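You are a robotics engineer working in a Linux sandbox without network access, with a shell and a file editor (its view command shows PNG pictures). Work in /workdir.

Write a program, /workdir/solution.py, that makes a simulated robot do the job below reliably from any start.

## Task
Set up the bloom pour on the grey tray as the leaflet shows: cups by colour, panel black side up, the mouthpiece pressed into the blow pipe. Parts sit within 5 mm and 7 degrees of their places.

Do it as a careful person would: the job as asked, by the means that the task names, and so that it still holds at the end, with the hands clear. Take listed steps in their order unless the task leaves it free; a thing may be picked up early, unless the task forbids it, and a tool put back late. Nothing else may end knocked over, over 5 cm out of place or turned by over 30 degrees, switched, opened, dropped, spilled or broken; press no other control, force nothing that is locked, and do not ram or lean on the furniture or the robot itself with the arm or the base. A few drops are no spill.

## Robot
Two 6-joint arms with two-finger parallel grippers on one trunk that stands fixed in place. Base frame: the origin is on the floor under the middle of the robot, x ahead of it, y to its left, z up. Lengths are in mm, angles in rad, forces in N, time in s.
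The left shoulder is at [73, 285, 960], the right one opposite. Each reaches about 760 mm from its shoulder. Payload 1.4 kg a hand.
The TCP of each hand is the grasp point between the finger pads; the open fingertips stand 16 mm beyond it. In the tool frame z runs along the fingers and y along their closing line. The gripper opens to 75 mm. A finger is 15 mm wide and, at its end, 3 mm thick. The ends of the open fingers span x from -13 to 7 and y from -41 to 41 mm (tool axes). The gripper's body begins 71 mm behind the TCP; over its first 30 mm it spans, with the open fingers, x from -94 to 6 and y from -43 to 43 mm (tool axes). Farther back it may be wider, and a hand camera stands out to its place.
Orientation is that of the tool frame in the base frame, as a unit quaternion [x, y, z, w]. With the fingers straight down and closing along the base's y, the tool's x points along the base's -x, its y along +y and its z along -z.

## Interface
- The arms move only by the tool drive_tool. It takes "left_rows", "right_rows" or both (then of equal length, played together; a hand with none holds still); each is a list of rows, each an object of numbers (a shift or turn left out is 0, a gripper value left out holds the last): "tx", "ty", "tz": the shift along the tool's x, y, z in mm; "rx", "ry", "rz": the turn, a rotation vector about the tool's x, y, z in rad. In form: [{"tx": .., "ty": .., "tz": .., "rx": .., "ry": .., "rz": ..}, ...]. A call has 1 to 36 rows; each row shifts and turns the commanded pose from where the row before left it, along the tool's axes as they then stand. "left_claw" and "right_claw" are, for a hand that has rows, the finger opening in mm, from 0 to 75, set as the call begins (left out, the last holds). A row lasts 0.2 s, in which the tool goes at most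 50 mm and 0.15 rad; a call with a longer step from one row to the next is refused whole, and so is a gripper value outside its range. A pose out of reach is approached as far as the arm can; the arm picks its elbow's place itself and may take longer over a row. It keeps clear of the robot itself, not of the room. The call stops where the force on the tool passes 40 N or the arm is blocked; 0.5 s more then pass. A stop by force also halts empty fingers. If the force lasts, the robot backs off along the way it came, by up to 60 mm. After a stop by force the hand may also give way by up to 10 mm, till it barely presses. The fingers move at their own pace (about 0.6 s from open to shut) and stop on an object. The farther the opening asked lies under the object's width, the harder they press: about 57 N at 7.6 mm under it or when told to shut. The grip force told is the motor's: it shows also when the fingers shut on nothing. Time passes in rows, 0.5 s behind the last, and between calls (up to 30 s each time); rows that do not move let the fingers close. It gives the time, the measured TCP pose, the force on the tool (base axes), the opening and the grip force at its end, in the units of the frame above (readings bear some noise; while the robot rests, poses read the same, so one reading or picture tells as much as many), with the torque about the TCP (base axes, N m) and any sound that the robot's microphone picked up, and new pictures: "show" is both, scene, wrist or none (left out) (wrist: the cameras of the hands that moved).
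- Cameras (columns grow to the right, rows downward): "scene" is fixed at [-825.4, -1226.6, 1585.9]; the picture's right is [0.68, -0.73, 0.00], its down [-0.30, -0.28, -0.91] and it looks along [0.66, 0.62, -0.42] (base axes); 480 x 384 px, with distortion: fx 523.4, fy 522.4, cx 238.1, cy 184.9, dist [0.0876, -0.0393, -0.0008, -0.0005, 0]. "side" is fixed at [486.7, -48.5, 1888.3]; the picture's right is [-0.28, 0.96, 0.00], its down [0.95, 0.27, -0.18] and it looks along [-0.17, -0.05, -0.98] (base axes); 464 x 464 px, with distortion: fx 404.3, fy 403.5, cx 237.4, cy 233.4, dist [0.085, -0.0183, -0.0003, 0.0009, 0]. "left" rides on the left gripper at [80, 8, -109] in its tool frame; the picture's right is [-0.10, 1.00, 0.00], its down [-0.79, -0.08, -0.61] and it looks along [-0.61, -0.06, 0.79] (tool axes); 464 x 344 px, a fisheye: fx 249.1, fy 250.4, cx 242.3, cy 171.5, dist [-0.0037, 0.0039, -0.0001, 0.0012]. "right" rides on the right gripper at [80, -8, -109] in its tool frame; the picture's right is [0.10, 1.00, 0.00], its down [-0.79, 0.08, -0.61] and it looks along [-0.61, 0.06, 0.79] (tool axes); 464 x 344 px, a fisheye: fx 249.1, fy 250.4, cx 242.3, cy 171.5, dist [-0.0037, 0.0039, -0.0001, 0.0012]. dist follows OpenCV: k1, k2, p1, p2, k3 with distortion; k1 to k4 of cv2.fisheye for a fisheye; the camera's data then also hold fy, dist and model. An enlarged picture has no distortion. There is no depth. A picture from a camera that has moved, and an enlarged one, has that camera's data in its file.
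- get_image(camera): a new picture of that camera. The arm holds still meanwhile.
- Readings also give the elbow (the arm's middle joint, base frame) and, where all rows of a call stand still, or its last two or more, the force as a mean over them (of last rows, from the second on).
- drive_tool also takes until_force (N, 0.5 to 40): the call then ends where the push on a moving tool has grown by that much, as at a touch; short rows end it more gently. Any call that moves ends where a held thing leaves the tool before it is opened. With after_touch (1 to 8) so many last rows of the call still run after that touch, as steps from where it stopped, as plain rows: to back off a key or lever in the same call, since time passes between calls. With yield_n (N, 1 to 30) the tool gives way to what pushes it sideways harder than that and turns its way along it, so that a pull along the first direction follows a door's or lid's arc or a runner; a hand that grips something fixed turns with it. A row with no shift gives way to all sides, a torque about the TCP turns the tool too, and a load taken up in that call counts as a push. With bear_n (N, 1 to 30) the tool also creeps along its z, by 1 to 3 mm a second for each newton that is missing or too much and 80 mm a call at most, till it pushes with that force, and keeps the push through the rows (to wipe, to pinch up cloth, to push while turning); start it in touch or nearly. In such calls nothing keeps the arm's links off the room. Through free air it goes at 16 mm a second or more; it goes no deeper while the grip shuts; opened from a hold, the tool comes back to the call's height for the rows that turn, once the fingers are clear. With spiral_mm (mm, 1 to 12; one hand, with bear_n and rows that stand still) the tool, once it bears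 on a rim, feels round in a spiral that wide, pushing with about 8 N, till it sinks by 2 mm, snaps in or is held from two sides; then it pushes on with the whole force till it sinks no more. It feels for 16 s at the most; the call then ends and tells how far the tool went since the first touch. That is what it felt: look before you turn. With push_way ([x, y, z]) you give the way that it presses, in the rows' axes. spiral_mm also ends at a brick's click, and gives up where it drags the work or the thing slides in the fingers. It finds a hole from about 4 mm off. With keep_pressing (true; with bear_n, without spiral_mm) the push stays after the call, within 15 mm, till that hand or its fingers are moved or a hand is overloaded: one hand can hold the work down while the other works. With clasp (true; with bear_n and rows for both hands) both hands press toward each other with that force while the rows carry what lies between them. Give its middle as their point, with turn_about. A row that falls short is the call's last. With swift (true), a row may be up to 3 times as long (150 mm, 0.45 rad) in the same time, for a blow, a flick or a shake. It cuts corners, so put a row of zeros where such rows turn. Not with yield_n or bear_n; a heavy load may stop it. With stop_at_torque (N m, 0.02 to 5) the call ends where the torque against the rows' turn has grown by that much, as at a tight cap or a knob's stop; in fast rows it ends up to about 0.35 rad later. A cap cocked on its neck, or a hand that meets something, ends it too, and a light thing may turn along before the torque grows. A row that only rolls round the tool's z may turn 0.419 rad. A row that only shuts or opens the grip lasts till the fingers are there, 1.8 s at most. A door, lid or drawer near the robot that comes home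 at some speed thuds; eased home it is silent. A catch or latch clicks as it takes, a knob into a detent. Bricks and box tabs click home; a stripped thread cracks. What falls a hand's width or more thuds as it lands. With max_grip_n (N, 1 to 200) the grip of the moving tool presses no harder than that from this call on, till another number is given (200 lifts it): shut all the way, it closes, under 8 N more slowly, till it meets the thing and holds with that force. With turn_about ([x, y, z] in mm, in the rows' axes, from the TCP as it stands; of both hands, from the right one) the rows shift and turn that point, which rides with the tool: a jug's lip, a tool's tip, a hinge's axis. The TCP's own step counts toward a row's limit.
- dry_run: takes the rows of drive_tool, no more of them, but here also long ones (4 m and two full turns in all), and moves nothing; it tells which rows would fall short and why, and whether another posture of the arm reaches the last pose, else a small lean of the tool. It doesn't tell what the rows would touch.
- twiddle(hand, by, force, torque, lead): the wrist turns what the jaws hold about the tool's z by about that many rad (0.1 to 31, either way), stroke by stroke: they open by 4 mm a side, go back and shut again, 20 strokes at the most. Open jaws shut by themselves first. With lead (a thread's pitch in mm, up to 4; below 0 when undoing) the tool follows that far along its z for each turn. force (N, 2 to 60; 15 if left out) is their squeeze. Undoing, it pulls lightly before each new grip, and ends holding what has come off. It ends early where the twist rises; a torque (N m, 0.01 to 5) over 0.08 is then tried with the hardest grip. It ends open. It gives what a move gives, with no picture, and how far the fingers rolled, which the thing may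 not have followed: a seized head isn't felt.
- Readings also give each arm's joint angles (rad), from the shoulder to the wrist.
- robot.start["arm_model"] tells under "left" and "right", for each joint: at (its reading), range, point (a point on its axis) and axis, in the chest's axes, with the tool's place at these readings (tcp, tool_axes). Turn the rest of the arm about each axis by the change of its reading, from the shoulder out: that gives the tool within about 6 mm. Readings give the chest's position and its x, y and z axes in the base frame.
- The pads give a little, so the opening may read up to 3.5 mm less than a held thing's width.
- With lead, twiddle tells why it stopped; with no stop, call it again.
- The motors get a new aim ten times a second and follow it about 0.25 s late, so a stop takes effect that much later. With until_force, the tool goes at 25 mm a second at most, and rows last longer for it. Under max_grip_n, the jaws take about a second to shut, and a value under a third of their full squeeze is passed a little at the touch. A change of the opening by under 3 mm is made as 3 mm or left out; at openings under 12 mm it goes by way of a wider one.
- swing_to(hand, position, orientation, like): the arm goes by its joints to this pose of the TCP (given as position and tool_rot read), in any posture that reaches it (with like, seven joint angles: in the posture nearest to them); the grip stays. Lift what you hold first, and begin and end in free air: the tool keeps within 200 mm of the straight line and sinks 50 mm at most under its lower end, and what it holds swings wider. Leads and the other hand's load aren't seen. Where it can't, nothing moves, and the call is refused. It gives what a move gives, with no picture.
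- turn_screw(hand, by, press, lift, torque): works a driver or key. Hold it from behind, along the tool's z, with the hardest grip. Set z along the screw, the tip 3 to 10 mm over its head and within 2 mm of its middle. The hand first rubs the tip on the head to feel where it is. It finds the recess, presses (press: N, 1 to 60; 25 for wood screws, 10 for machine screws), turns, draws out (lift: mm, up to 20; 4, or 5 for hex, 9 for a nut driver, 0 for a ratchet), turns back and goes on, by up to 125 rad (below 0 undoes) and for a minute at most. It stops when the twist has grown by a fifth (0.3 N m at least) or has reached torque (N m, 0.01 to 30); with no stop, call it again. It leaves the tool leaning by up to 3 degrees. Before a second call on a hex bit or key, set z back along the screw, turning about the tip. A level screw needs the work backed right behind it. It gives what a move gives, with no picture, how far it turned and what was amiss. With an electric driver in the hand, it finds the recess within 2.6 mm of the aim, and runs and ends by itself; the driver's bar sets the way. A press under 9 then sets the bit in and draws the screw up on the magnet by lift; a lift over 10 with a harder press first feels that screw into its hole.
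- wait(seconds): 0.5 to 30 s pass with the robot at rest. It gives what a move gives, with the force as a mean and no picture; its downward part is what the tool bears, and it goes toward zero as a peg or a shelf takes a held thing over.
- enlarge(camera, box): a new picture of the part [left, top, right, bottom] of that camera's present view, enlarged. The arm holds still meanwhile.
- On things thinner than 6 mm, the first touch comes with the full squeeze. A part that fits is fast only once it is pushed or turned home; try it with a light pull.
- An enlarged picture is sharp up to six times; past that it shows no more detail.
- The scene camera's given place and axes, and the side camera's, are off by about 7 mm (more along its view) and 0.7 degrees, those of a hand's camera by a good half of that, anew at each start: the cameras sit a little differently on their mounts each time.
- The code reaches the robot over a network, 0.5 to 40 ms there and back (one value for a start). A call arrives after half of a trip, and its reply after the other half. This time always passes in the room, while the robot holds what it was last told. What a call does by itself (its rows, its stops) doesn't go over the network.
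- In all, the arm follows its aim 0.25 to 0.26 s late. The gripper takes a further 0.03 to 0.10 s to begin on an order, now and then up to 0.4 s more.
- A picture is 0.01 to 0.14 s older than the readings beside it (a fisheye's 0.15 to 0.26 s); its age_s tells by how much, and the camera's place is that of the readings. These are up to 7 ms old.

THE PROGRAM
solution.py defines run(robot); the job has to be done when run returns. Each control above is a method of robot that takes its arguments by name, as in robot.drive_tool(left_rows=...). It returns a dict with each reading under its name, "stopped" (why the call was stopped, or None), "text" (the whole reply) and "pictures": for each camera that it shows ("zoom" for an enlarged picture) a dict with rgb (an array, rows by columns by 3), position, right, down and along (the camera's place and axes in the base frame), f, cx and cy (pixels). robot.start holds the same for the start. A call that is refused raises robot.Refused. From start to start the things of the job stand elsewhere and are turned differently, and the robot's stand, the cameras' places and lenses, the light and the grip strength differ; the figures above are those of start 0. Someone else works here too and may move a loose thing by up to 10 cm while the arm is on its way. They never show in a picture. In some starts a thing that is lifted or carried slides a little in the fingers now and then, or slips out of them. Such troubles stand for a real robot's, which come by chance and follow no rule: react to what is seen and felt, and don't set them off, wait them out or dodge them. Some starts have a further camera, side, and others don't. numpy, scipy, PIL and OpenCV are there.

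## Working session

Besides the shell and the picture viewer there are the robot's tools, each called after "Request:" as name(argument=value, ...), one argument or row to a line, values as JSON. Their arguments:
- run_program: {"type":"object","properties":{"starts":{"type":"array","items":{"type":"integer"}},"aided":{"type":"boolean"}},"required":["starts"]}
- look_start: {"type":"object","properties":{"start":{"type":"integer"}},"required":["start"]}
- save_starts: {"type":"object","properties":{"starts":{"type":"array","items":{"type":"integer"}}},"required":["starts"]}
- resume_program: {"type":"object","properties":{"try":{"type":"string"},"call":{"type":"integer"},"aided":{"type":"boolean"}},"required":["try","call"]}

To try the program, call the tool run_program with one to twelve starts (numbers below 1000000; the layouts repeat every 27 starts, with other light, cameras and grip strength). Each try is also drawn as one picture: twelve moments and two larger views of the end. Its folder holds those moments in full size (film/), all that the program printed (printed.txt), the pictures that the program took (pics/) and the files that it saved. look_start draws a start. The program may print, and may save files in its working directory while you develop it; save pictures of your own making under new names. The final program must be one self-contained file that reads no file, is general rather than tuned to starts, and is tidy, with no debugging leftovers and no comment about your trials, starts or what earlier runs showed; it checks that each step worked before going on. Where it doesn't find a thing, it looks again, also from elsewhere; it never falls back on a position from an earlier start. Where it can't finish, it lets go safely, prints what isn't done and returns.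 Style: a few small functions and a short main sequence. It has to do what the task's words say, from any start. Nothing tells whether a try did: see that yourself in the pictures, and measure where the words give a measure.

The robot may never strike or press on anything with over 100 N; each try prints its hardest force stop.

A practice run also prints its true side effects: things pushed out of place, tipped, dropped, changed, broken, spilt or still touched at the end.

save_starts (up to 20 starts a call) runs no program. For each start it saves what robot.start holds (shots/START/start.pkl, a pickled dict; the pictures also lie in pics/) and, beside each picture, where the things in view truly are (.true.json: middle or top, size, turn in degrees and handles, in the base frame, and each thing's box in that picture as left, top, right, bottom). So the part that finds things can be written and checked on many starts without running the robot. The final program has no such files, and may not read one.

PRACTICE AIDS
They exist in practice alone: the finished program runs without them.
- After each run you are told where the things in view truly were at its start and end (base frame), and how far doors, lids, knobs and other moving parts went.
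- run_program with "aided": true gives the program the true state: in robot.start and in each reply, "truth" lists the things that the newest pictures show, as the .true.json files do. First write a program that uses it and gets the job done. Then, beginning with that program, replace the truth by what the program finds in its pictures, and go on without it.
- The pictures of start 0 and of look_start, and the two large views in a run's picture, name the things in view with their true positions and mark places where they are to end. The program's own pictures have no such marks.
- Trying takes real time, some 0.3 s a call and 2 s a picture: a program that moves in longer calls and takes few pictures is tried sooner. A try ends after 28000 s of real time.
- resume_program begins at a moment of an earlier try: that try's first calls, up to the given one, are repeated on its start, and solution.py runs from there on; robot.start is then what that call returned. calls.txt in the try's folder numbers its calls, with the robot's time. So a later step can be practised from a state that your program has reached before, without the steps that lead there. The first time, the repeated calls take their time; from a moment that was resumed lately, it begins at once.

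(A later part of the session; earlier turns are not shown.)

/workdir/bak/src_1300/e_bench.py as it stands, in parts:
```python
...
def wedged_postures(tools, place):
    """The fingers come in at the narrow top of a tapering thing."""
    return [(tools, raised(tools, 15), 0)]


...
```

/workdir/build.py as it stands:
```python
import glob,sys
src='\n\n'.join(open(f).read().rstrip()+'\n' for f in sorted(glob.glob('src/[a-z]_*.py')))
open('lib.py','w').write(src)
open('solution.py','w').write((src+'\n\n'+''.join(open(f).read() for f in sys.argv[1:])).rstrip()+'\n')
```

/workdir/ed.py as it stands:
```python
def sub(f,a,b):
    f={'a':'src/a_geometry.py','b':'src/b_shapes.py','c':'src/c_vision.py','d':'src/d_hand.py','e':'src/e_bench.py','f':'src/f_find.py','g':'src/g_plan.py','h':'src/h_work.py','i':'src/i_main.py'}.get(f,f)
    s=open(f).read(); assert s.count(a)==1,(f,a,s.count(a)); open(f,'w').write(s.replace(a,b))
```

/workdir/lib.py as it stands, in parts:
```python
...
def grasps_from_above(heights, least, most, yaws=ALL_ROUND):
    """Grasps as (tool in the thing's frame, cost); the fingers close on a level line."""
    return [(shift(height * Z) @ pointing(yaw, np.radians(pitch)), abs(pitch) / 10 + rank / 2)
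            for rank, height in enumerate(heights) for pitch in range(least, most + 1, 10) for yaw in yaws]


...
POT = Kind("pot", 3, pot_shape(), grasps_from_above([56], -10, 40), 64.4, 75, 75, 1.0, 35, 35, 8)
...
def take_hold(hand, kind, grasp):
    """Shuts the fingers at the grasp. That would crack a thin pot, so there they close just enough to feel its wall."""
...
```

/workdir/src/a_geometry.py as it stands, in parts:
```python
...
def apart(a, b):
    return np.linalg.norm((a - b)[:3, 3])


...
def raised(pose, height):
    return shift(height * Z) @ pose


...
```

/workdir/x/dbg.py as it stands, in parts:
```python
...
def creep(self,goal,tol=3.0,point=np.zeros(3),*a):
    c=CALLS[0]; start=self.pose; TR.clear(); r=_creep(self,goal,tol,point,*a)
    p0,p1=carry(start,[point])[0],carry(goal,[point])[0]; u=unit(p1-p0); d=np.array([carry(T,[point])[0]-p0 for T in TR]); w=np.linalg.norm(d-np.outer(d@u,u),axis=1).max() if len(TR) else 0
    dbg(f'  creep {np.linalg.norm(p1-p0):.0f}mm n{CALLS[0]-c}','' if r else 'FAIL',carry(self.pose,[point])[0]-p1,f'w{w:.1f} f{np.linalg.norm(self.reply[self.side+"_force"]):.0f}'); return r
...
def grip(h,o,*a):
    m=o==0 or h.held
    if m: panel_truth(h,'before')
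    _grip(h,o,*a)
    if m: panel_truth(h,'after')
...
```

```bash
cd /workdir; cat src/g_plan.py src/i_main.py; cat x/dbg.py x/s2.py; grep -n "def pot_shape" -A22 src/b_shapes.py; grep -h "^  W" runs/072_*/dbg.txt | cut -c1-190
```

```text
# ---------------------------------------------------------------- choosing hands and grasps

HOVER = 16.0
EASY, SECOND_LEG, LEEWAY_COST, BLIND_COST = 22.0, 6.0, 3.0, 1.5


@dataclass
class Stances:
    """For each grasp of a kind, relative to the resting thing: where the fingers shut or open, and where they pass."""
    costs: np.ndarray
    tools: np.ndarray
    entries: np.ndarray


def stances(bench, hand, thing, rest, lyings, gap, height):
    """For each grasp the best posture at a thing that rests in one of the `lyings`; the cost is infinite where room lacks."""
    kind = thing.kind
    variants = [(lying @ tools, lying @ entries, cost + more) for lying, more in lyings
                for tools, entries, cost in kind.postures(kind.tools, over_tray(rest[:3, 3]))]
    tools, entries, extra = (np.array(column) for column in zip(*variants))
    obstacles, slack = bench.obstacles(hand, thing), np.full(tools.shape[:2], AMPLE)
    passing = [rest @ entries @ shift(-share * kind.back * Z) for share in (1, 0.5, 0)]
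    for poses in [rest @ tools, raised(rest @ tools, height), raised(rest @ tools, height / 2), *passing]:
        left = slack >= TIGHT
        slack[left] = np.minimum(slack[left], bench.slack(hand, poses[left], gap, obstacles))
    costs = np.where(slack >= TIGHT, 60 / (np.abs(slack) + 2), np.inf) + extra[:, None]
    angles = hand.angles_for(raised(rest @ tools, height))
    costs += 0.5 * np.abs(angles[..., 5]) + 40 * overreach(angles) + BLIND_COST * ~hand.sees(inverse(kind.tools)[:, :3, 3])
    best = costs.argmin(0), np.arange(len(kind.tools))
    return Stances(costs[best], tools[best], entries[best])


def taking(bench, thing, rest):
    kind = thing.kind
    return {hand: stances(bench, hand, thing, rest, [(np.eye(4), 0)], kind.opening, kind.lift) for hand in bench.hands}


def leaving(bench, thing, place):
    kind = thing.kind
    spins = turn(2, np.arange(kind.spins) * 2 * np.pi / kind.spins)
    lyings = [(spin, 0) for spin in spins] + [(play @ spin, LEEWAY_COST) for play in place.leeway for spin in spins]
    return {hand: stances(bench, hand, thing, place.pose, lyings, kind.release, place.depth + HOVER) for hand in bench.hands}


class Leg:
    """One hand takes a thing from a resting pose and brings it to a place, by the best grasp not ruled out."""

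    def __init__(self, thing, rest, place, starts, ends):
        self.thing, self.rest, self.place, self.starts, self.ends = thing, rest, place, starts, ends
        self.costs = np.array([starts[hand].costs + ends[hand].costs + thing.kind.costs for hand in starts]) + thing.shunned
        self.costs += apart(rest, place.pose) / 40 if thing.kind is POT else 0
        self.select()

    def select(self):
        side, grasp = self.choice = np.unravel_index(self.costs.argmin(), self.costs.shape)
        self.cost, self.hand, self.grasp = self.costs.min(), list(self.starts)[side], self.thing.kind.tools[grasp]
        start, end = self.starts[self.hand], self.ends[self.hand]
        self.take, self.come, self.leave, self.go = (poses[grasp] for poses in (start.tools, start.entries, end.tools, end.entries))

    def undone(self):
        """The leg that puts the thing back where it was taken."""
        leg = copy.copy(self)
        leg.place, leg.leave, leg.go = Place(self.rest, self.thing.kind.lift - HOVER, 1.0), self.take, self.come
        return leg

    def has_route(self, bench):
        """Tells whether the thing can be carried so; if not, the next best grasp is selected."""
        kind = self.thing.kind
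        lifted, above = raised(self.rest @ self.take, kind.lift), raised(self.place.pose @ self.leave, self.place.depth + HOVER)
        if bench.route(self.hand, lifted, above, kind.width, self.thing, inverse(self.grasp)):
            return True
        self.costs[self.choice] = np.inf
        self.select()
        return False


def total(legs):
    return sum(leg.cost + SECOND_LEG for leg in legs) - SECOND_LEG


def slot_of(cup):
    slants = [shift(25 * Z) @ turn(0, tilt) @ turn(2, twist) @ shift(-25 * Z) for tilt in (-0.04, 0.04) for twist in (-0.06, 0.06)]
    return Place(shift(3 * Z) @ turn(2, np.pi / 2), 47, 0.8, cup, leeway=slants, limits=(7, 9))


def stops(bench, thing, place):
    """Places where the thing may be put down on its way, to be taken anew."""
    if thing.kind is STICK:
        taken = np.array([place.pose] + [stick.pose for stick in bench.all(STICK)])[:, :3, 3]
        slots = [Place(home, 30, 0.4) for home in bench.homes[STICK]] + [slot_of(cup) for cup in bench.all(CUP)]
        return [slot for slot in slots if np.linalg.norm(taken - slot.pose[:3, 3], axis=1).min() > 15]
    if thing.kind is PANEL:
        return [Place(place.pose @ shift(x * X) @ turn(2, yaw)) for x in (0, 30) for yaw in (-0.3, 0.0, 0.4)]
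    spots = grid_offsets(140, 375, 25)
    spots[:, 2] = FLOOR * over_tray(spots)
    room = np.min([solid.distance(spots + 6 * Z) for solid in bench.solids(thing) + bench.fixtures], 0)
    spots = bench.random.permutation(spots[room > np.abs(thing.kind.corners[:, :2]).max() + 8])
    return [] if thing.kind.holder else [Place(shift(spot) @ turn(2, bench.random.uniform(0, np.pi))) for spot in spots[:24]]


def choose(bench, pairs):
    """The easiest way, as one or two legs, to bring one of the things to its place; empty if there is none."""
    starts = {thing: taking(bench, thing, thing.pose) for thing in dict(pairs)}
    ends = {pair: leaving(bench, *pair) for pair in pairs}
    ways = [[Leg(thing, thing.pose, place, starts[thing], ends[thing, place])] for thing, place in pairs]
    detours = ([Leg(thing, thing.pose, stop, starts[thing], leaving(bench, thing, stop)),
                Leg(thing, stop.pose, place, taking(bench, thing, stop.pose), ends[thing, place])]
               for thing, place in pairs for stop in stops(bench, thing, place))
    for _ in range(30):
        if min(map(total, ways)) > EASY:
            ways.extend(detours)
        way = min(ways, key=total)
        if np.isinf(total(way)):
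            break
        if all(leg.has_route(bench) for leg in way):
            return way
    return []
# ---------------------------------------------------------------- the job

def leaflet_steps(bench):
    """Each kind of part with its places, in the order of the leaflet."""
    pipe, = bench.all(PIPE)
    return [(CUP, [Place(shift(at), 15, paint=paint) for paint, at in RINGS.items()]),
            (BOTTLE, [Place(shift(BOTTLE_RING), 16.5, 0.7)]),
            (POT, [Place(shift(at), 10) for at in DISCS]),
            (PANEL, [Place(shift(PANEL_PLACE), 0, 0.75, leeway=turn(2, np.radians([-2.5, 2.5])))]),
            (STICK, [slot_of(cup) for cup in bench.all(CUP)]),
            (PIPE, [Place(shift(SOCKET), 40, 0.8)]),
            (MOUTHPIECE, [Place(shift(128 * Z), 18, 0.6, pipe, snaps=True)])]


def inspect(bench):
    """Looks over the tray from both sides, and finds anew what is not where it was put."""
    views = []
    for hand in bench.hands:
        views += [look_over(bench, hand, (x, 50 * hand.sign), 90, views) for x in (-50, 80)]
        bench.park(hand)
    refit(bench, views, *bench.all(PANEL))
    for thing in [thing for thing in bench.things if is_gone(bench, views, thing)]:
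        relocate(bench, thing)


def not_done(bench):
    """The kinds of parts that do not yet fill their places."""
    if bench.unexplored and not bench.all(PIPE):
        return KINDS
    return [kind for kind, places in leaflet_steps(bench) if empty(bench, kind, places)]


def give_up(bench):
    """Sets down what a hand still holds, as far as that goes, and takes both hands away."""
    for hand in bench.hands:
        with contextlib.suppress(Trouble, Lost, hand.robot.Refused):
            if hand.held:
                hand.move(raised(hand.pose, -outline_points(hand.held)[:, 2].min()), pace=4)
                hand.held = None
                hand.grip(75)
            bench.park(hand)


def run(robot):
    bench = Bench([Hand(robot, side) for side in ("left", "right")])
    try:
        for hand in reversed(bench.hands):
            hand.move(hand.rest, rests=0)
        survey(bench)
        for _ in range(3):
            for kind, places in leaflet_steps(bench):
                fill(bench, kind, places)
            inspect(bench)
            if not not_done(bench):
                print("The bloom pour is set up.")
                return
    except (Trouble, Lost, robot.Refused) as trouble:
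        print("Giving up:", trouble)
        give_up(bench)
    print("Not done:", ", ".join(kind.name for kind in not_done(bench)))
import pickle, time, sys, traceback
np.set_printoptions(precision=1, suppress=True, linewidth=200)
LOG=[]; DEG=np.array([1,1,1,57.3,57.3,57.3]); T0=time.time(); CALLS=[0]; BENCH=[]
def P(x,y,z,yaw=0,pitch=0): return shift((x,y,z))@pointing(np.radians(yaw),np.radians(pitch))
TRUTH=[]; TIMES={}; DBG=open('dbg.txt','w')
def dbg(*a): print(*a,file=DBG,flush=True)
class Counted:
    def __init__(s,r): s.r=r; s.start=r.start; s.Refused=r.Refused
    def __getattr__(s,n):
        def f(**k):
            t=time.time()
            try: a=getattr(s.r,n)(**k); CALLS[0]+=1; TIMES[n]=TIMES.get(n,0)+np.array([1,time.time()-t])
            except s.Refused as e: CALLS[0]+=1; dbg('   REFUSED',CALLS[0],n,str(e)[:200]); raise
            if 'truth' in a and n in('get_image','enlarge'): TRUTH[:]=a['truth']
            if a.get('stopped'): dbg('   STOP',CALLS[0],a['stopped'])
            if 'out of reach' in a.get('text',''): dbg('   REACH',CALLS[0],a['text'][a['text'].find('out of reach'):][:160])
            if n in('drive_tool','swing_to'):
                for line in a['text'].split('\n'):
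                    if line and not line.startswith(('left_','right_','time_s','chest','stopped','left joints allow','right joints allow','stops so far')) and 'out of reach' not in line: dbg('   TEXT',CALLS[0],line[:250])
            return a
        return f
def wrap(owner,name,after):
    old=getattr(owner,name) if not isinstance(owner,dict) else owner[name]
    def new(*a,**k):
        r=old(*a,**k); after(r,*a,**k); return r
    new.__name__=name
    if isinstance(owner,dict): owner[name]=new
    else: setattr(owner,name,new)
def _pic(v,self,around=None):
    f=sys._getframe(1); names=[]
    while f and len(names)<4:
        if f.f_code.co_name not in('new','look','<listcomp>'): names.append(f.f_code.co_name)
        f=f.f_back
    LOG.append(dict(tag='<'.join(names),side=self.side,v=v,tool=self.pose,angles=self.angles,gap=self.gap,mount=self.mount,held=str(self.held),hold=self.hold,t=self.reply['time_s'],call=CALLS[0],things=snap()))
def snap(): return [(t.kind.name,t.paint,t.pose) for t in BENCH[0].things] if BENCH else []
def resnap():
    for l in LOG[-2:]:
        if l['t']==LOG[-1]['t']: l['things']=snap()
wrap(Hand,'picture',_pic)
wrap(Bench,'__init__',lambda r,self,*a: BENCH.append(self))
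def fs(f): return f'{f.seen}/{f.share:.2f}'
wrap(Hand,'calibrate',lambda f,self,*a: f.expected and dbg(f'  #{len(LOG)-1} cal{"" if a[3] is FIT_NOISE else 2} {self.side[0]} {fs(f)}',f.step*DEG))
_creep=Hand.creep
def creep(self,goal,tol=3.0,point=np.zeros(3),*a):
    c=CALLS[0]; start=self.pose; TR.clear(); r=_creep(self,goal,tol,point,*a)
    p0,p1=carry(start,[point])[0],carry(goal,[point])[0]; u=unit(p1-p0); d=np.array([carry(T,[point])[0]-p0 for T in TR]); w=np.linalg.norm(d-np.outer(d@u,u),axis=1).max() if len(TR) else 0
    dbg(f'  creep {np.linalg.norm(p1-p0):.0f}mm n{CALLS[0]-c}','' if r else 'FAIL',carry(self.pose,[point])[0]-p1,f'w{w:.1f} f{np.linalg.norm(self.reply[self.side+"_force"]):.0f}'); return r
Hand.creep=creep; TR=[]
wrap(Hand,'nudge',lambda r,self,*a,**k: TR.append(self.pose))
wrap(Hand,'grip',lambda r,self,o,*a: dbg(f"  grip {o:.0f} -> {self.gap:.1f} {self.reply[self.side+'_grasp_force']:.1f}N z {self.pose[2,3]:.1f}"))
MOVES=[]
def _fr(r,self,aims): MOVES.append(dict(side=self.side,aims=aims,motors=self.motor_angles(),held=str(self.held),t=self.reply['time_s'],force=self.reply[self.side+'_force'],gap=self.gap,squeeze=self.squeeze,torque=self.reply[self.side+'_wrist_torque'],call=CALLS[0],leads=self.leads.copy(),stopped=self.reply['stopped']))
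wrap(Hand,'follow_readings',_fr)
G=globals()
def terr(t):
    h=BENCH[0].hands[1]; d=np.round((np.array([47.7,73.1])-h.errors[PLACE][:2])/50)*50; o=np.r_[d+(342.3,-3.1),729]
    mid={'cup':25,'bottle':42,'pot':30,'panel':3,'stick':65,'pipe':73}.get(t.kind.name)
    c=[x for x in TRUTH if t.kind.name in x['name'] and (not t.paint or t.paint in x['name'])]
    if not c or mid is None: return ''
    p=carry(t.pose,[mid*Z])[0]+o; x=min(c,key=lambda x:np.linalg.norm(p-x['centre'])); return 'ERR'+str(p-x['centre'])
wrap(G,'refit',lambda f,b,v,t: (dbg(f'  #{len(LOG)-1} refit {t} {fs(f)}',f.step*DEG,'->',t.pose[:3,3],f'yaw {np.degrees(heading(t.pose)):.0f} lean {np.degrees(lean(t.pose)):.1f}',terr(t)),resnap()))
wrap(G,'measure_hold',lambda f,b,v,h: (dbg(f'  #{len(LOG)-1} hold {fs(f)}',f.step*DEG,terr(h.held)),resnap()))
_bring=bring
def bring(b,l):
    save(b); T=l.rest@l.take; y=T[:3,1]
    dbg(f"== call {CALLS[0]} t{time.time()-T0:.0f} {l.hand.side} {l.thing} {l.rest[:2,3]} -> {l.place.pose[:3,3]} cost {l.cost:.0f} yaw {np.degrees(np.arctan2(-y[0],y[1])):.0f} pitch {np.degrees(np.arccos(-T[2,2])):.0f} h {l.grasp[2,3]:.0f}")
    NOW[:]=[l.thing]
    return _bring(b,l)
NOW=[]
def panel_truth(h,tag):
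    if not(NOW and NOW[0].kind is PANEL and 'truth' in h.robot.start): return
    T=h.robot.get_image(camera='scene')['truth']; hh=BENCH[0].hands[1]; o=np.r_[np.round((np.array([47.7,73.1])-hh.errors[PLACE][:2])/50)*50+(342.3,-3.1),729]
    dbg('  TRUE',tag,[(np.round(np.array(t['centre'])-o,1).tolist(),t.get('yaw')) for t in T if 'panel' in t['name'] or 'pot' in t['name'] and tag!='x'],'belief',carry(h.pose@h.hold if h.held else NOW[0].pose,[3*Z])[0])
_grip=Hand.grip
def grip(h,o,*a):
    m=o==0 or h.held
    if m: panel_truth(h,'before')
    _grip(h,o,*a)
    if m: panel_truth(h,'after')
Hand.grip=grip
wrap(G,'let_go',lambda r,b,h,*a: panel_truth(h,'away'))
_print=print
def print(*a,**k):
    _print(*a,**k)
    if 'file' not in k: dbg('  SAY',*a)
wrap(G,'take_hold',lambda r,h,*a: dbg(f'  took {h.gap} {h.squeeze}N z {h.pose[2,3]:.0f}'))
wrap(G,'put',lambda r,b,l: dbg(f'  PUT {l.thing} misfit',np.round(misfit(l.thing,l.place),1)))
_relocate=relocate
def relocate(b,t,*h): dbg(f'  RELOCATE {t}'); _relocate(b,t,*h); dbg(f'  found {t}',t.pose[:3,3])
HAND_KEYS=('errors','covariance','leads','aim','angles','mount')
def save(b):
    st=dict(hands=[{k:getattr(h,k) for k in HAND_KEYS} for h in b.hands],things=[(t.kind.name,t.paint,t.pose,t.place and (b.things.index(t.place.base) if t.place.base else -1)) for t in b.things],
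            holders=[(s.corners,s.planes) for s in b.holders],homes={k.name:v for k,v in b.homes.items()},replies=[{k:v for k,v in h.reply.items() if k!='pictures'} for h in b.hands],start=START[0],calls=CALLS[0])
    pickle.dump(st,open(f'state{CALLS[0]}.pkl','wb'))
START=[]
def make_bench(robot,state=None):
    robot=Counted(robot)
    if state: st=pickle.load(open(state,'rb')); robot.start=st['start']; CALLS[0]=st['calls']
    START.append(robot.start)
    b=Bench([Hand(robot,s) for s in ('left','right')])
    if state:
        for h,d,r in zip(b.hands,st['hands'],st['replies']): h.__dict__.update(d); h.reply=r
        for n,p,pose,placed_ in st['things']:
            t=Thing([k for k in KINDS if k.name==n][0],pose); t.paint=p; t.place=None if placed_ is None or placed_ is False else Place(pose)
            if p: t.shape=cup_shape(p,True)
            b.things.append(t)
        for t in b.all(STICK):
            for c in b.all(CUP):
                if t.place and np.linalg.norm((t.pose-c.pose)[:2,3])<15: t.place.base=c; t.place.offset=inverse(c.pose)@t.pose
        b.holders=[Solid(*s) for s in st['holders']]; b.homes={k:st.get('homes',{'stick':st.get('stick_holders')}).get(k.name,[]) for k in KINDS}; b.unexplored=[]
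    return b
def dump():
    for l in LOG:
        l['view']={k:x for k,x in l.pop('v').__dict__.items() if k!='images'}; l['view']['screens']=[(s.corners.astype('f4'),s.planes.astype('f4')) for s in l['view']['screens']]
    pickle.dump((LOG,[(h.errors,h.leads) for h in BENCH[0].hands]),open('log.pkl','wb')); pickle.dump(MOVES,open('moves.pkl','wb'))
STATE=None
STEPS=[]
_run=run
def final_truth(robot):
    if 'truth' not in robot.start or not BENCH: return
    seen={}
    for cam in ('scene','side','left','right'):
            for t in robot.get_image(camera=cam)['truth']: seen[t['name'],tuple(t['centre'])]=t
    hh=BENCH[0].hands[1]; o=np.r_[np.round((np.array([47.7,73.1])-hh.errors[PLACE][:2])/50)*50+(342.3,-3.1),729]
    spots=dict(cup=list(RINGS.values()),stick=list(RINGS.values()),bottle=[BOTTLE_RING],pot=DISCS,panel=[PANEL_PLACE],pipe=[SOCKET])
    for k,S in spots.items():
        out=[]
        for t in seen.values():
            if k in t['name']:
                d=(np.array(t['centre'])-o-S)[:,:2]; d=d[np.linalg.norm(d,axis=1).argmin()]
                out.append(f"({d[0]:.1f},{d[1]:.1f}|{t.get('yaw',0):.0f}|{t.get('tilt',0)})")
        dbg('  END',k,*out)
def run(robot):
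    try:
        if not STATE: START.append(robot.start); _run(Counted(robot))
        else:
            bench=make_bench(robot,STATE)
            for k in STEPS: fill(bench,*leaflet_steps(bench)[k])
            if 6 in STEPS: inspect(bench); print(not_done(bench))
    except Exception: traceback.print_exc(limit=-3)
    finally: final_truth(robot); dump(); print('real',round(time.time()-T0),'cpu',round(time.process_time()))
187:def pot_shape():
188-    shape = Shape().body(lathe((47.2, 0.5), (47.2, 2)), LIGHT).body(lathe((42.3, 2), (42.3, 7), (39.6, 11)))
189-    shape.body(lathe((39.6, 11), (34.2, 45.6)), DARK).body(lathe((34.2, 45.6), (32.3, 53.5)), LIGHT)
190-    return shape.body(lathe((29.5, 53.5), (27.8, 60.3))).circle(28, 60, LIGHT, keep=far_side)
191-
192-
193-def panel_shape():
194-    return Shape().body(np.vstack([spokes(120) * (74.5, 109.5, 1) + z * Z for z in (1, 5)]), BLACK)
195-
196-
197-def stick_shape():
198-    """A flat stick, wide along x."""
199-    end = 9 * spokes(16)[:9, [0, 2, 1]]
200-    rim = np.vstack([9 * Z - end, 121 * Z + end])
201-    return Shape().body(np.vstack([rim - Y, rim + Y]), ANY)
202-
203-
204-def stick_holder_shape():
205-    shape = Shape().body(box((-19, -13, 0), (19, 13, 30)), ANY)
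206-    for out in (1, -1):
207-        x, y = 19 * out, 13 * out
208-        shape.line((x, -y, 30), (x, y, 30), out * X, ANY).line((-x, y, 30), (x, y, 30), out * Y, ANY)
209-    return shape
  W 0 0 30 64 65:64.0/0.1 63:64.0/0.6 57:64.0/0.4 55:64.2/1.4 n 12 lift [-4. -3. 14.] 1 1.1 75.0 gaps 64.0 64.2 
  W 0 0 30 63.7 68:64.0/0.0 61:64.0/0.1 57:64.0/0.7 54:64.0/0.2 n 9 lift [-2. -2. 15.] 0 0.8 75.0 gaps 64.0 64.0 
  W 0 0 30 62.7 66:63.1/0.0 61:63.1/0.0 58:63.1/0.2 53:63.1/0.2 n 9 lift [-4. -3.  0.] 0 0.1 75.0 gaps 63.1 63.1 
  W 0 0 30 63.7 68:64.0/0.2 61:64.0/0.0 56:64.0/0.1 54:64.0/0.1 n 8 lift [0. 0. 0.] 0 0.1 75.0 gaps 64.0 64.0 
  W 1 0 30 63 67:63.1/0.0 61:63.1/0.5 57:63.3/0.8 55:63.3/1.0 n 14 lift [-4.  3. 16.] 1 1.2 75.0 gaps 63.1 63.3 
  W 1 0 30 63 67:63.1/0.1 61:63.1/0.2 57:63.1/0.6 55:63.3/1.1 n 9 lift [-4.  0.  0.] 0 0.1 75.0 gaps 63.1 63.3 
  W 1 0 30 64 64:64.0/0.0 62:64.0/0.2 56:64.0/0.0 53:64.0/0.1 n 12 lift [-4.  1.  0.] 0 0.1 75.0 gaps 64.0 64.0 
  W 1 0 30 63 65:63.1/0.1 62:63.1/0.2 55:63.1/0.1 52:63.1/0.0 n 8 lift [-1.  0.  0.] 0 0.0 75.0 gaps 63.1 63.1 
  W 0 8 20 63.7 66:64.0/0.1 60:63.8/0.1 55:63.9/0.5 52:63.9/0.6 n 9 lift [ 1.  1. 14.] 0 0.4 74.8 gaps 63.8 64.0 
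  W 0 8 20 62.7 67:62.8/0.1 61:62.8/0.0 57:63.0/0.4 55:63.1/1.0 n 8 lift [ 2.  0. 16.] 0 0.6 75.0 gaps 62.8 63.1 
  W 0 8 20 64 68:64.0/0.0 61:64.0/0.3 55:64.0/0.0 54:64.0/0.1 n 7 lift [ 0.  1. 15.] 0 0.5 75.0 gaps 64.0 64.0 
  W 0 8 20 62.7 68:63.0/0.1 61:63.0/0.1 57:63.1/0.6 54:62.4/1.5 n 7 lift [ 3.  0. 16.] 0 0.9 75.0 gaps 62.4 63.1 
  W 1 0 10 63.7 68:64.0/0.4 61:64.2/1.7 58:63.8/2.4 n 8 lift [ 1. -1. 14.] 0 2.8 74.7 gaps 63.8 64.2 
  W 1 0 10 63.7 67:63.8/0.7 62:64.0/1.7 54X:63.6/3.2 n 10 lift [ 1.  3. 18.] 0 3.9 74.5 gaps 63.6 64.5 
  W 1 0 10 62.7 67:62.5/0.0 62:62.8/1.2 58:62.8/1.6 55:63.0/3.0 n 11 lift [ 1. -1. 14.] 0 2.3 75.0 gaps 62.5 63.0 
  W 1 0 10 63 68:63.0/0.2 61:63.1/0.7 57:63.3/1.1 55:63.3/1.6 n 10 lift [-1.  1. 15.] 0 2.2 75.0 gaps 63.0 63.3 
```

```bash
cd /workdir; grep -h "== call.* pot " runs/06[0-6]*/dbg.txt runs/05*/dbg.txt 2>/dev/null | sed 's/.*t[0-9]* //' | awk '{print $0}' | tail -40 | cut -c1-130; cat mc.py; cat lr.py; grep -n "def gripper_shape" -B12 -A22 src/b_shapes.py src/a_geometry.py | cut -c1-170 | head -70
```

```text
7 yaw -90 pitch 0 h 56
7 yaw 50 pitch 0 h 56
7 yaw -47 pitch 0 h 56
7 yaw 1 pitch 0 h 56
7 yaw -90 pitch 0 h 56
7 yaw 47 pitch 0 h 56
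7 yaw -47 pitch 0 h 56
7 yaw -13 pitch 0 h 56
14 yaw -90 pitch 0 h 56
15 yaw 91 pitch 10 h 56
17 yaw -14 pitch 0 h 56
14 yaw 49 pitch 0 h 56
15 yaw 119 pitch 0 h 56
18 yaw 2 pitch 0 h 56
14 yaw 119 pitch 0 h 56
16 yaw 121 pitch 10 h 56
16 yaw 121 pitch 0 h 56
16 yaw 14 pitch 20 h 56
16 yaw -1 pitch 20 h 56
16 yaw 93 pitch 10 h 56
15 yaw 0 pitch 14 h 56
16 yaw 106 pitch 10 h 56
16 yaw -12 pitch 20 h 56
16 yaw 46 pitch 20 h 56
16 yaw 120 pitch 10 h 56
16 yaw -45 pitch 20 h 56
16 yaw 135 pitch 10 h 56
14 yaw -76 pitch 0 h 56
15 yaw 117 pitch 0 h 56
19 yaw 77 pitch 30 h 56
7 yaw -90 pitch 0 h 56
7 yaw -55 pitch 0 h 56
8 yaw 119 pitch 0 h 56
8 yaw -1 pitch 0 h 56
7 yaw 88 pitch 0 h 56
10 yaw 12 pitch 30 h 56
10 yaw 76 pitch 30 h 56
7 yaw 58 pitch 0 h 56
8 yaw 94 pitch 10 h 56
8 yaw -0 pitch 0 h 56
from lay import *
import sys
from pl import desc
def fresh(n,seed):
    b=fake(n); rng=np.random.default_rng(seed+100*n)
    for h in b.hands: h.errors[ZEROS]=np.radians(rng.normal(0,(.4,.6,.6,1.5,1.6,2.2))); h.errors[PLACE]+=rng.normal(0,3,3); park(h)
    for t in b.things: b.homes[t.kind].append(t.pose)
    return b,rng
def sim(b,p,rng):
    h,t=p.hand,p.thing; k=t.kind; s=''
    if not any(b.route(h,h.pose,t.pose@p.come@shift(-k.back*Z),k.opening) for _ in range(3)): s+='!ROUTE1'
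    T=p.place.pose@turn(2,heading(p.leave@inverse(p.grasp)))
    t.put(T@moved_by(rng.normal(0,(.6,.6,0,0,0,.012)))); t.place=p.place
    if not any(b.route(h,p.place.pose@p.go@shift(-k.back*Z),h.pose,k.release) for _ in range(3)): s+='!ROUTE3'
    return s
def job(n,seed,only):
    b,rng=fresh(n,seed); t0=time.time(); out=[]
    for kind,places in leaflet_steps(b):
        if only and kind.name not in only:
            for p in places:
                t=[t for t in b.all(kind) if t.place is None and t.paint==p.paint][0]; t.put(p.pose); t.place=p
            continue
        s=[]
        def bring(b,leg): s.append((f'{leg.thing.pose[1,3]:.0f}>{leg.place.pose[1,3]:.0f}:' if kind is STICK else '')+desc(leg)+sim(b,leg,rng)); return True
        lib.bring=bring
        try: lib.fill(b,kind,places)
        except Trouble as e: s.append(f'NONE {e}')
        out.append(kind.name+' '+' '.join(s))
    print(n,seed,OFFS[n%27],f't{time.time()-t0:.0f}',' | '.join(out),flush=True)
import lib
if __name__=='__main__':
    for n in sys.argv[3:]:
        for seed in range(int(sys.argv[2])): job(int(n),seed,None if sys.argv[1]=='all' else sys.argv[1])
from mc import *
import lib
def job(n):
    b,rng=fresh(n,0); out=[]
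    for kind,places in leaflet_steps(b)[:2]:
        for p in places:
            t=[t for t in b.all(kind) if t.place is None and t.paint==p.paint][0]; t.put(p.pose); t.place=p
    def bring(b,leg):
        h,t=leg.hand,leg.thing; h.angles=h.angles_for(raised(leg.rest@leg.take,35)); h.held,h.hold=t,inverse(leg.grasp); h.reply=dict(h.reply); h.reply[h.side+'_finger_gap']=64
        t0=time.time(); w=b.low_route(h,raised(leg.place.pose@leg.leave,26)); dt=time.time()-t0
        out.append(f"{t.pose[:2,3].round()}>{leg.place.pose[:2,3]} {desc(leg)} "+(f"n{len(w[0])} min{w[1].min():.1f} narrow{(w[1]<11).sum()} t{dt:.1f}" if w else 'HIGH'))
        h.held=None; park(h); t.put(leg.place.pose); t.place=leg.place; return True
    lib.bring=bring; lib.fill(b,*leaflet_steps(b)[2]); print(n,*out,sep=' | ',flush=True)
for n in sys.argv[1:]: job(int(n))
src/b_shapes.py-217-def mouthpiece_shape():
src/b_shapes.py-218-    return Shape().body(lathe((5.8, 0), (5.8, 86)), ANY).circle(5.8, 86, LIGHT).circle(4.2, 86, LIGHT, True)
src/b_shapes.py-219-
src/b_shapes.py-220-
src/b_shapes.py-221-FINGER_HEIGHTS, FINGER_THICKNESS = (-60, -50, -11, 16), (24, 23.7, 7.4, 2.6)
src/b_shapes.py-222-CAMERA_BALLS = [(x, 0, -118, 12) for x in (0, 20, 40, 60)] + [(88, y, -118, 17) for y in (-8, 8)]
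src/b_shapes.py-223-
src/b_shapes.py-224-
src/b_shapes.py-225-def finger_back(z):
src/b_shapes.py-226-    return -7 - 0.673 * (16 - z)
src/b_shapes.py-227-
src/b_shapes.py-228-
src/b_shapes.py:229:def gripper_shape(gap):
src/b_shapes.py-230-    """The gripper as its own camera sees it, in the tool's frame."""
src/b_shapes.py-231-    shape = Shape().body(box((-94, -45, -101), (8, 45, -55)))
src/b_shapes.py-232-    for sign in (-1, 1):
src/b_shapes.py-233-        def point(x, depth, z):
src/b_shapes.py-234-            return x, sign * (gap / 2 + 0.3 + depth), z
src/b_shapes.py-235-        for part in (slice(0, 3), slice(2, 4)):
src/b_shapes.py-236-            levels = zip(FINGER_HEIGHTS[part], FINGER_THICKNESS[part])
src/b_shapes.py-237-            shape.body(np.array([point(x, depth, z) for z, thick in levels for x in (7, finger_back(z)) for depth in (0, thick)]))
src/b_shapes.py-238-        shape.line(point(7, 2.6, 16), point(7, 7.4, -11), sign * Y, DARK).line(point(7, 7.4, -11), point(7, 23.7, -50), sign * Y, DARK)
src/b_shapes.py-239-        shape.line(point(-7, 0, 16), point(finger_back(-40), 0, -40), -X, DARK)
src/b_shapes.py-240-        shape.line(point(7, 0, 16), point(7, 2, 16), Z, DARK, 1.0)
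src/b_shapes.py-241-    return shape
src/b_shapes.py-242-
src/b_shapes.py-243-
src/b_shapes.py-244-def gripper_balls(gap):
src/b_shapes.py-245-    """Balls (x, y, z, radius) that fill the gripper, its camera and its motor, in the tool's frame."""
src/b_shapes.py-246-    balls = []
src/b_shapes.py-247-    for z in (14.7, 10, 5, 0, -5, -11, -18, -26, -35, -44, -52):
src/b_shapes.py-248-        radius = np.interp(z, FINGER_HEIGHTS, FINGER_THICKNESS) / 2
src/b_shapes.py-249-        count = int((7 - finger_back(z)) / max(6, 1.6 * radius)) + 1
src/b_shapes.py-250-        balls += [(x, sign * (gap / 2 + radius), z, radius)
src/b_shapes.py-251-                  for x in np.linspace(7 - radius, finger_back(z) + radius, count) for sign in (-1, 1)]
```

```bash
cd /workdir; cp -r src bak/src_2035; cat > e6.py <<'EOF'
from ed import sub
sub('e','''def tipped_postures(tools, on_tray):''','''def wedged_postures(tools, on_tray):
    """The hand stops above the narrow end of a pot."""
    return [(tools, raised(tools, ABOVE_TAPER), 0)]


def tipped_postures(tools, on_tray):''')
sub('e','''ALL_ROUND = np.radians(np.arange(0, 360, 15))
''','''ALL_ROUND = np.radians(np.arange(0, 360, 15))
ABOVE_TAPER = 20.0
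''')
sub('e','''grasps_from_above([56], -10, 40), 64.4, 75, 75, 1.0, 35, 35, 8)''','''grasps_from_above([56], -10, 20), 63, 75, 75, 1.0, 35, 20, 8, None, wedged_postures)''')
sub('h','''def take_hold(hand, kind, grasp):
    """Shuts the fingers at the grasp. That would crack a thin pot, so there they close just enough to feel its wall."""
    if kind is not POT:
        hand.grip(0, kind.force)
        return
    opening = kind.width - 0.3 * (hand.pose - grasp)[2, 3]
    for tighter in (0, 1, 2):
        hand.grip(opening - tighter)
        if hand.squeeze >= kind.force:
            return
        hand.grip(kind.opening)
''','''def pinch(hand, kind, grasp):
    hand.creep(grasp, 1.5)
    if apart(hand.pose, grasp) < 5.5:
        hand.grip(0, kind.force)


def wedge(hand, kind, grasp):
    """Fingers that shut on a thin pot may crack it, so they are set above it and slid down its taper until they bear."""
    for tighter in (0, 1, 2):
        hand.creep(raised(grasp, ABOVE_TAPER), 1.5)
        hand.grip(kind.width - tighter)
        for height in (10, 5, 0, -3):
            if not hand.creep(raised(grasp, height), 1.5) or hand.squeeze > 2 * kind.force:
                break
        if hand.squeeze >= kind.force:
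            return
        hand.grip(kind.opening)
''')
sub('h','''        hand.creep(thing.pose @ leg.take, 1.5)
        if apart(hand.pose, thing.pose @ leg.take) < 5.5:
            take_hold(hand, kind, thing.pose @ leg.take)
''','''        (wedge if kind is POT else pinch)(hand, kind, thing.pose @ leg.take)
''')
EOF
python e6.py; grep -n "def raised" -A5 src/a_geometry.py; grep -n "POT.width\|kind.width" src/*.py | cut -c1-160
sed -i "s/^wrap(G,'take_hold',\(.*\)$/for _n in ('pinch','wedge'): wrap(G,_n,\1/" x/dbg.py
sed -i "s/w{w:.1f} f{np.linalg.norm(self.reply\[self.side+\"_force\"\]):.0f}')/w{w:.1f} f{np.linalg.norm(self.reply[self.side+\"_force\"]):.0f}',f'g{self.gap}\/{self.squeeze}' if 55<self.gap<67 else '')/" x/dbg.py; grep -n "took\|creep {" x/dbg.py | cut -c1-260
python build.py; nproc; (for n in 0 1 2 3 4; do echo $n; done; seq 5 19) | xargs -P 4 -n 5 python lr.py | cut -c1-260
```

```text
97:def raised(pose, height):
98-    return shift(height * Z) @ pose
99-
100-
101-def unit(v):
102-    return v / (np.linalg.norm(v, axis=-1, keepdims=True) + 1e-12)
src/d_hand.py:57:        if not self.held or not max(0.4, self.held.kind.width - 6) < self.gap < self.held.kind.width + 3:
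src/g_plan.py:70:        if bench.route(self.hand, lifted, above, kind.width, self.thing, inverse(self.grasp)):
src/h_work.py:42:        hand.grip(kind.width - tighter)
47:    dbg(f'  creep {np.linalg.norm(p1-p0):.0f}mm n{CALLS[0]-c}','' if r else 'FAIL',carry(self.pose,[point])[0]-p1,f'w{w:.1f} f{np.linalg.norm(self.reply[self.side+"_force"]):.0f}',f'g{self.gap}/{self.squeeze}' if 55<self.gap<67 else ''); return r
86:for _n in ('pinch','wedge'): wrap(G,_n,lambda r,h,*a: dbg(f'  took {h.gap} {h.squeeze}N z {h.pose[2,3]:.0f}'))
2
15 | [100. 240.]>[6. 0.] l[4+3 y5 p0] n37 min4.2 narrow10 t2.2 | [  45. -297.]>[-82. -54.] r[4+3 y85 p10] n27 min15.9 narrow0 t2.2 | [100. 365.]>[-82.  54.] l[4+3 y-15 p0] n40 min4.5 narrow9 t3.4
5 | [ 85. 247.]>[6. 0.] l[3+3 y14 p0] n37 min4.3 narrow10 t2.8 | [  45. -297.]>[-82. -54.] r[4+3 y85 p10] n27 min15.9 narrow0 t3.0 | [100. 365.]>[-82.  54.] l[4+3 y-15 p0] n40 min4.5 narrow9 t4.0
0 | [130. 239.]>[6. 0.] l[4+3 y-11 p0] n39 min4.4 narrow9 t2.9 | [  45. -297.]>[-82. -54.] r[4+4 y85 p10] n27 min15.9 narrow0 t3.0 | [100. 365.]>[-82.  54.] l[4+3 y-15 p0] n40 min4.5 narrow9 t3.8
16 | [100. 240.]>[6. 0.] l[4+3 y80 p0] n36 min4.6 narrow9 t1.8 | [  45. -297.]>[-82. -54.] r[4+3 y115 p10] n27 min15.9 narrow0 t1.3 | [100. 365.]>[-82.  54.] l[5+4 y-0 p10] n42 min4.4 narrow10 t3.2
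17 | [100. 240.]>[6. 0.] l[4+3 y5 p0] n37 min4.2 narrow10 t2.1 | [  45. -297.]>[-82. -54.] r[4+3 y85 p10] n27 min15.9 narrow0 t1.8 | [100. 365.]>[-82.  54.] l[4+3 y-15 p0] n41 min4.4 narrow10 t2.8
18 | [100. 240.]>[6. 0.] l[4+3 y5 p0] n37 min4.2 narrow10 t2.2 | [  45. -297.]>[-82. -54.] r[4+3 y85 p10] n27 min15.9 narrow0 t2.5 | [100. 365.]>[-82.  54.] l[4+3 y-15 p0] n40 min4.5 narrow9 t3.3Traceback (most recent call last):
  File "/workdir/lr.py", line 14, in <module>
    for n in sys.argv[1:]: job(int(n))
                           ~~~^^^^^^^^
  File "/workdir/lr.py", line 13, in job
    lib.bring=bring; lib.fill(b,*leaflet_steps(b)[2]); print(n,*out,sep=' | ',flush=True)
                     ~~~~~~~~^^^^^^^^^^^^^^^^^^^^^^^^
  File "/workdir/lib.py", line 1877, in fill
    raise Trouble(f"not every {kind.name} sits in its place")
lib.Trouble: not every pot sits in its place
Traceback (most recent call last):
  File "/workdir/lr.py", line 14, in <module>
    for n in sys.argv[1:]: job(int(n))
                           ~~~^^^^^^^^
  File "/workdir/lr.py", line 13, in job
    lib.bring=bring; lib.fill(b,*leaflet_steps(b)[2]); print(n,*out,sep=' | ',flush=True)
                     ~~~~~~~~^^^^^^^^^^^^^^^^^^^^^^^^
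  File "/workdir/lib.py", line 1877, in fill
    raise Trouble(f"not every {kind.name} sits in its place")
lib.Trouble: not every pot sits in its place
Traceback (most recent call last):
  File "/workdir/lr.py", line 14, in <module>
    for n in sys.argv[1:]: job(int(n))
                           ~~~^^^^^^^^
  File "/workdir/lr.py", line 13, in job
    lib.bring=bring; lib.fill(b,*leaflet_steps(b)[2]); print(n,*out,sep=' | ',flush=True)
                     ~~~~~~~~^^^^^^^^^^^^^^^^^^^^^^^^
  File "/workdir/lib.py", line 1877, in fill
    raise Trouble(f"not every {kind.name} sits in its place")
lib.Trouble: not every pot sits in its place
Traceback (most recent call last):
  File "/workdir/lr.py", line 14, in <module>
    for n in sys.argv[1:]: job(int(n))
                           ~~~^^^^^^^^
  File "/workdir/lr.py", line 13, in job
    lib.bring=bring; lib.fill(b,*leaflet_steps(b)[2]); print(n,*out,sep=' | ',flush=True)
                     ~~~~~~~~^^^^^^^^^^^^^^^^^^^^^^^^
  File "/workdir/lib.py", line 1877, in fill
    raise Trouble(f"not every {kind.name} sits in its place")
lib.Trouble: not every pot sits in its place
```

```bash
cd /workdir; sed -i 's/grasps_from_above(\[56\], -10, 20)/grasps_from_above([56], -10, 40)/' src/e_bench.py; python build.py; echo 1 4 14 6 8 2 13 19 3 7 9 10 | xargs -P 2 -n 6 python lr.py | cut -c1-260; grep -n "def pointing" -A6 src/a_geometry.py; grep -n "def overreach" -A6 src/*.py
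```

```text
1 | [100. 240.]>[6. 0.] l[4+3 y-70 p0] n37 min4.4 narrow10 t1.3 | [  45. -297.]>[-82. -54.] r[4+4 y130 p0] n27 min15.8 narrow0 t0.8 | [125. 378.]>[-82.  54.] l[4+3 y70 p40] n44 min4.1 narrow10 t1.6
13 | [100. 240.]>[6. 0.] l[4+3 y5 p0] n37 min4.2 narrow10 t1.3 | [  45. -297.]>[-82. -54.] r[4+4 y85 p10] n27 min15.9 narrow0 t1.4 | [100. 365.]>[-82.  54.] l[4+3 y-15 p0] n40 min4.5 narrow9 t1.6
4 | [100. 240.]>[6. 0.] l[4+3 y95 p0] n36 min4.6 narrow9 t1.1 | [  45. -297.]>[-82. -54.] r[4+3 y115 p10] n27 min15.9 narrow0 t0.5 | [100. 365.]>[-82.  54.] l[4+3 y75 p30] n40 min4.6 narrow10 t1.6
14 | [100. 240.]>[6. 0.] l[4+3 y-70 p0] n37 min4.4 narrow10 t1.3 | [  45. -297.]>[-82. -54.] r[4+3 y115 p10] n27 min15.9 narrow0 t0.6 | [100. 365.]>[-82.  54.] l[4+3 y75 p30] n40 min4.6 narrow10 t1.5
19 | [100. 240.]>[6. 0.] l[4+3 y5 p0] n37 min4.2 narrow10 t1.4 | [  45. -297.]>[-82. -54.] r[4+4 y85 p10] n27 min15.9 narrow0 t1.2 | [144. 379.]>[-82.  54.] l[5+4 y61 p40] n48 min4.5 narrow10 t1.6
6 | [100. 240.]>[6. 0.] l[4+3 y-70 p0] n37 min4.4 narrow10 t0.9 | [  43. -276.]>[-82. -54.] r[4+4 y124 p0] n28 min16.0 narrow0 t0.6 | [ 80. 380.]>[-82.  54.] l[4+4 y73 p40] n43 min4.4 narrow10 t1.8
3 | [100. 240.]>[6. 0.] l[4+3 y-10 p0] n37 min4.2 narrow10 t1.2 | [  45. -297.]>[-82. -54.] r[4+3 y85 p10] n27 min15.9 narrow0 t1.0 | [100. 365.]>[-82.  54.] l[4+3 y-15 p0] n40 min4.5 narrow9 t1.8
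8 | [100. 240.]>[6. 0.] l[4+3 y-85 p0] n37 min4.4 narrow10 t1.0 | [  45. -297.]>[-82. -54.] r[4+3 y115 p10] n27 min15.9 narrow0 t0.7 | [100. 365.]>[-82.  54.] l[5+3 y-0 p20] n40 min4.5 narrow9 t1.8
7 | [100. 240.]>[6. 0.] l[4+3 y5 p0] n37 min4.2 narrow10 t1.0 | [  45. -297.]>[-82. -54.] r[4+3 y85 p10] n27 min15.9 narrow0 t0.9 | [100. 365.]>[-82.  54.] l[4+3 y-15 p0] n40 min4.5 narrow9 t2.0
2 | [100. 240.]>[6. 0.] l[4+3 y5 p0] n37 min4.2 narrow10 t1.3 | [  45. -297.]>[-82. -54.] r[4+4 y85 p10] n27 min15.9 narrow0 t1.1 | [100. 365.]>[-82.  54.] l[4+3 y-15 p0] n40 min4.5 narrow9 t2.2
9 | [149. 247.]>[6. 0.] l[4+3 y1 p10] n43 min4.2 narrow10 t1.4 | [  45. -297.]>[-82. -54.] r[4+3 y85 p10] n27 min15.9 narrow0 t0.7 | [100. 365.]>[-82.  54.] l[4+3 y-15 p0] n41 min4.4 narrow10 t1.3
10 | [115. 250.]>[6. 0.] l[4+3 y-16 p0] n39 min4.5 narrow10 t0.9 | [  45. -297.]>[-82. -54.] r[4+3 y85 p10] n27 min15.9 narrow0 t1.1 | [ 85. 380.]>[-82.  54.] l[4+4 y75 p40] n45 min4.0 narrow14 t1.3
117:def pointing(yaw, pitch):
118-    """Fingers down, then pitched away from the hand's camera, then yawed."""
119-    return turn(2, yaw) @ turn(1, np.pi - np.asarray(pitch))
120-
121-
122-def link_frames(q, stretch=UNSTRETCHED):
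123-    """Forearm, wrist link and tool in the arm's own frame; `stretch` lengthens the two long links."""
src/a_geometry.py:154:def overreach(q):
src/a_geometry.py-155-    """How far (rad) the elbow is into the last part of its straightening, where the arm settles slowly."""
src/a_geometry.py-156-    return np.maximum(0, 0.72 - q[..., 2])
src/a_geometry.py-157-
src/a_geometry.py-158-
src/a_geometry.py-159-def joint_room(q):
src/a_geometry.py-160-    """How far (rad) the joints are from their limits and from a straight elbow."""
```

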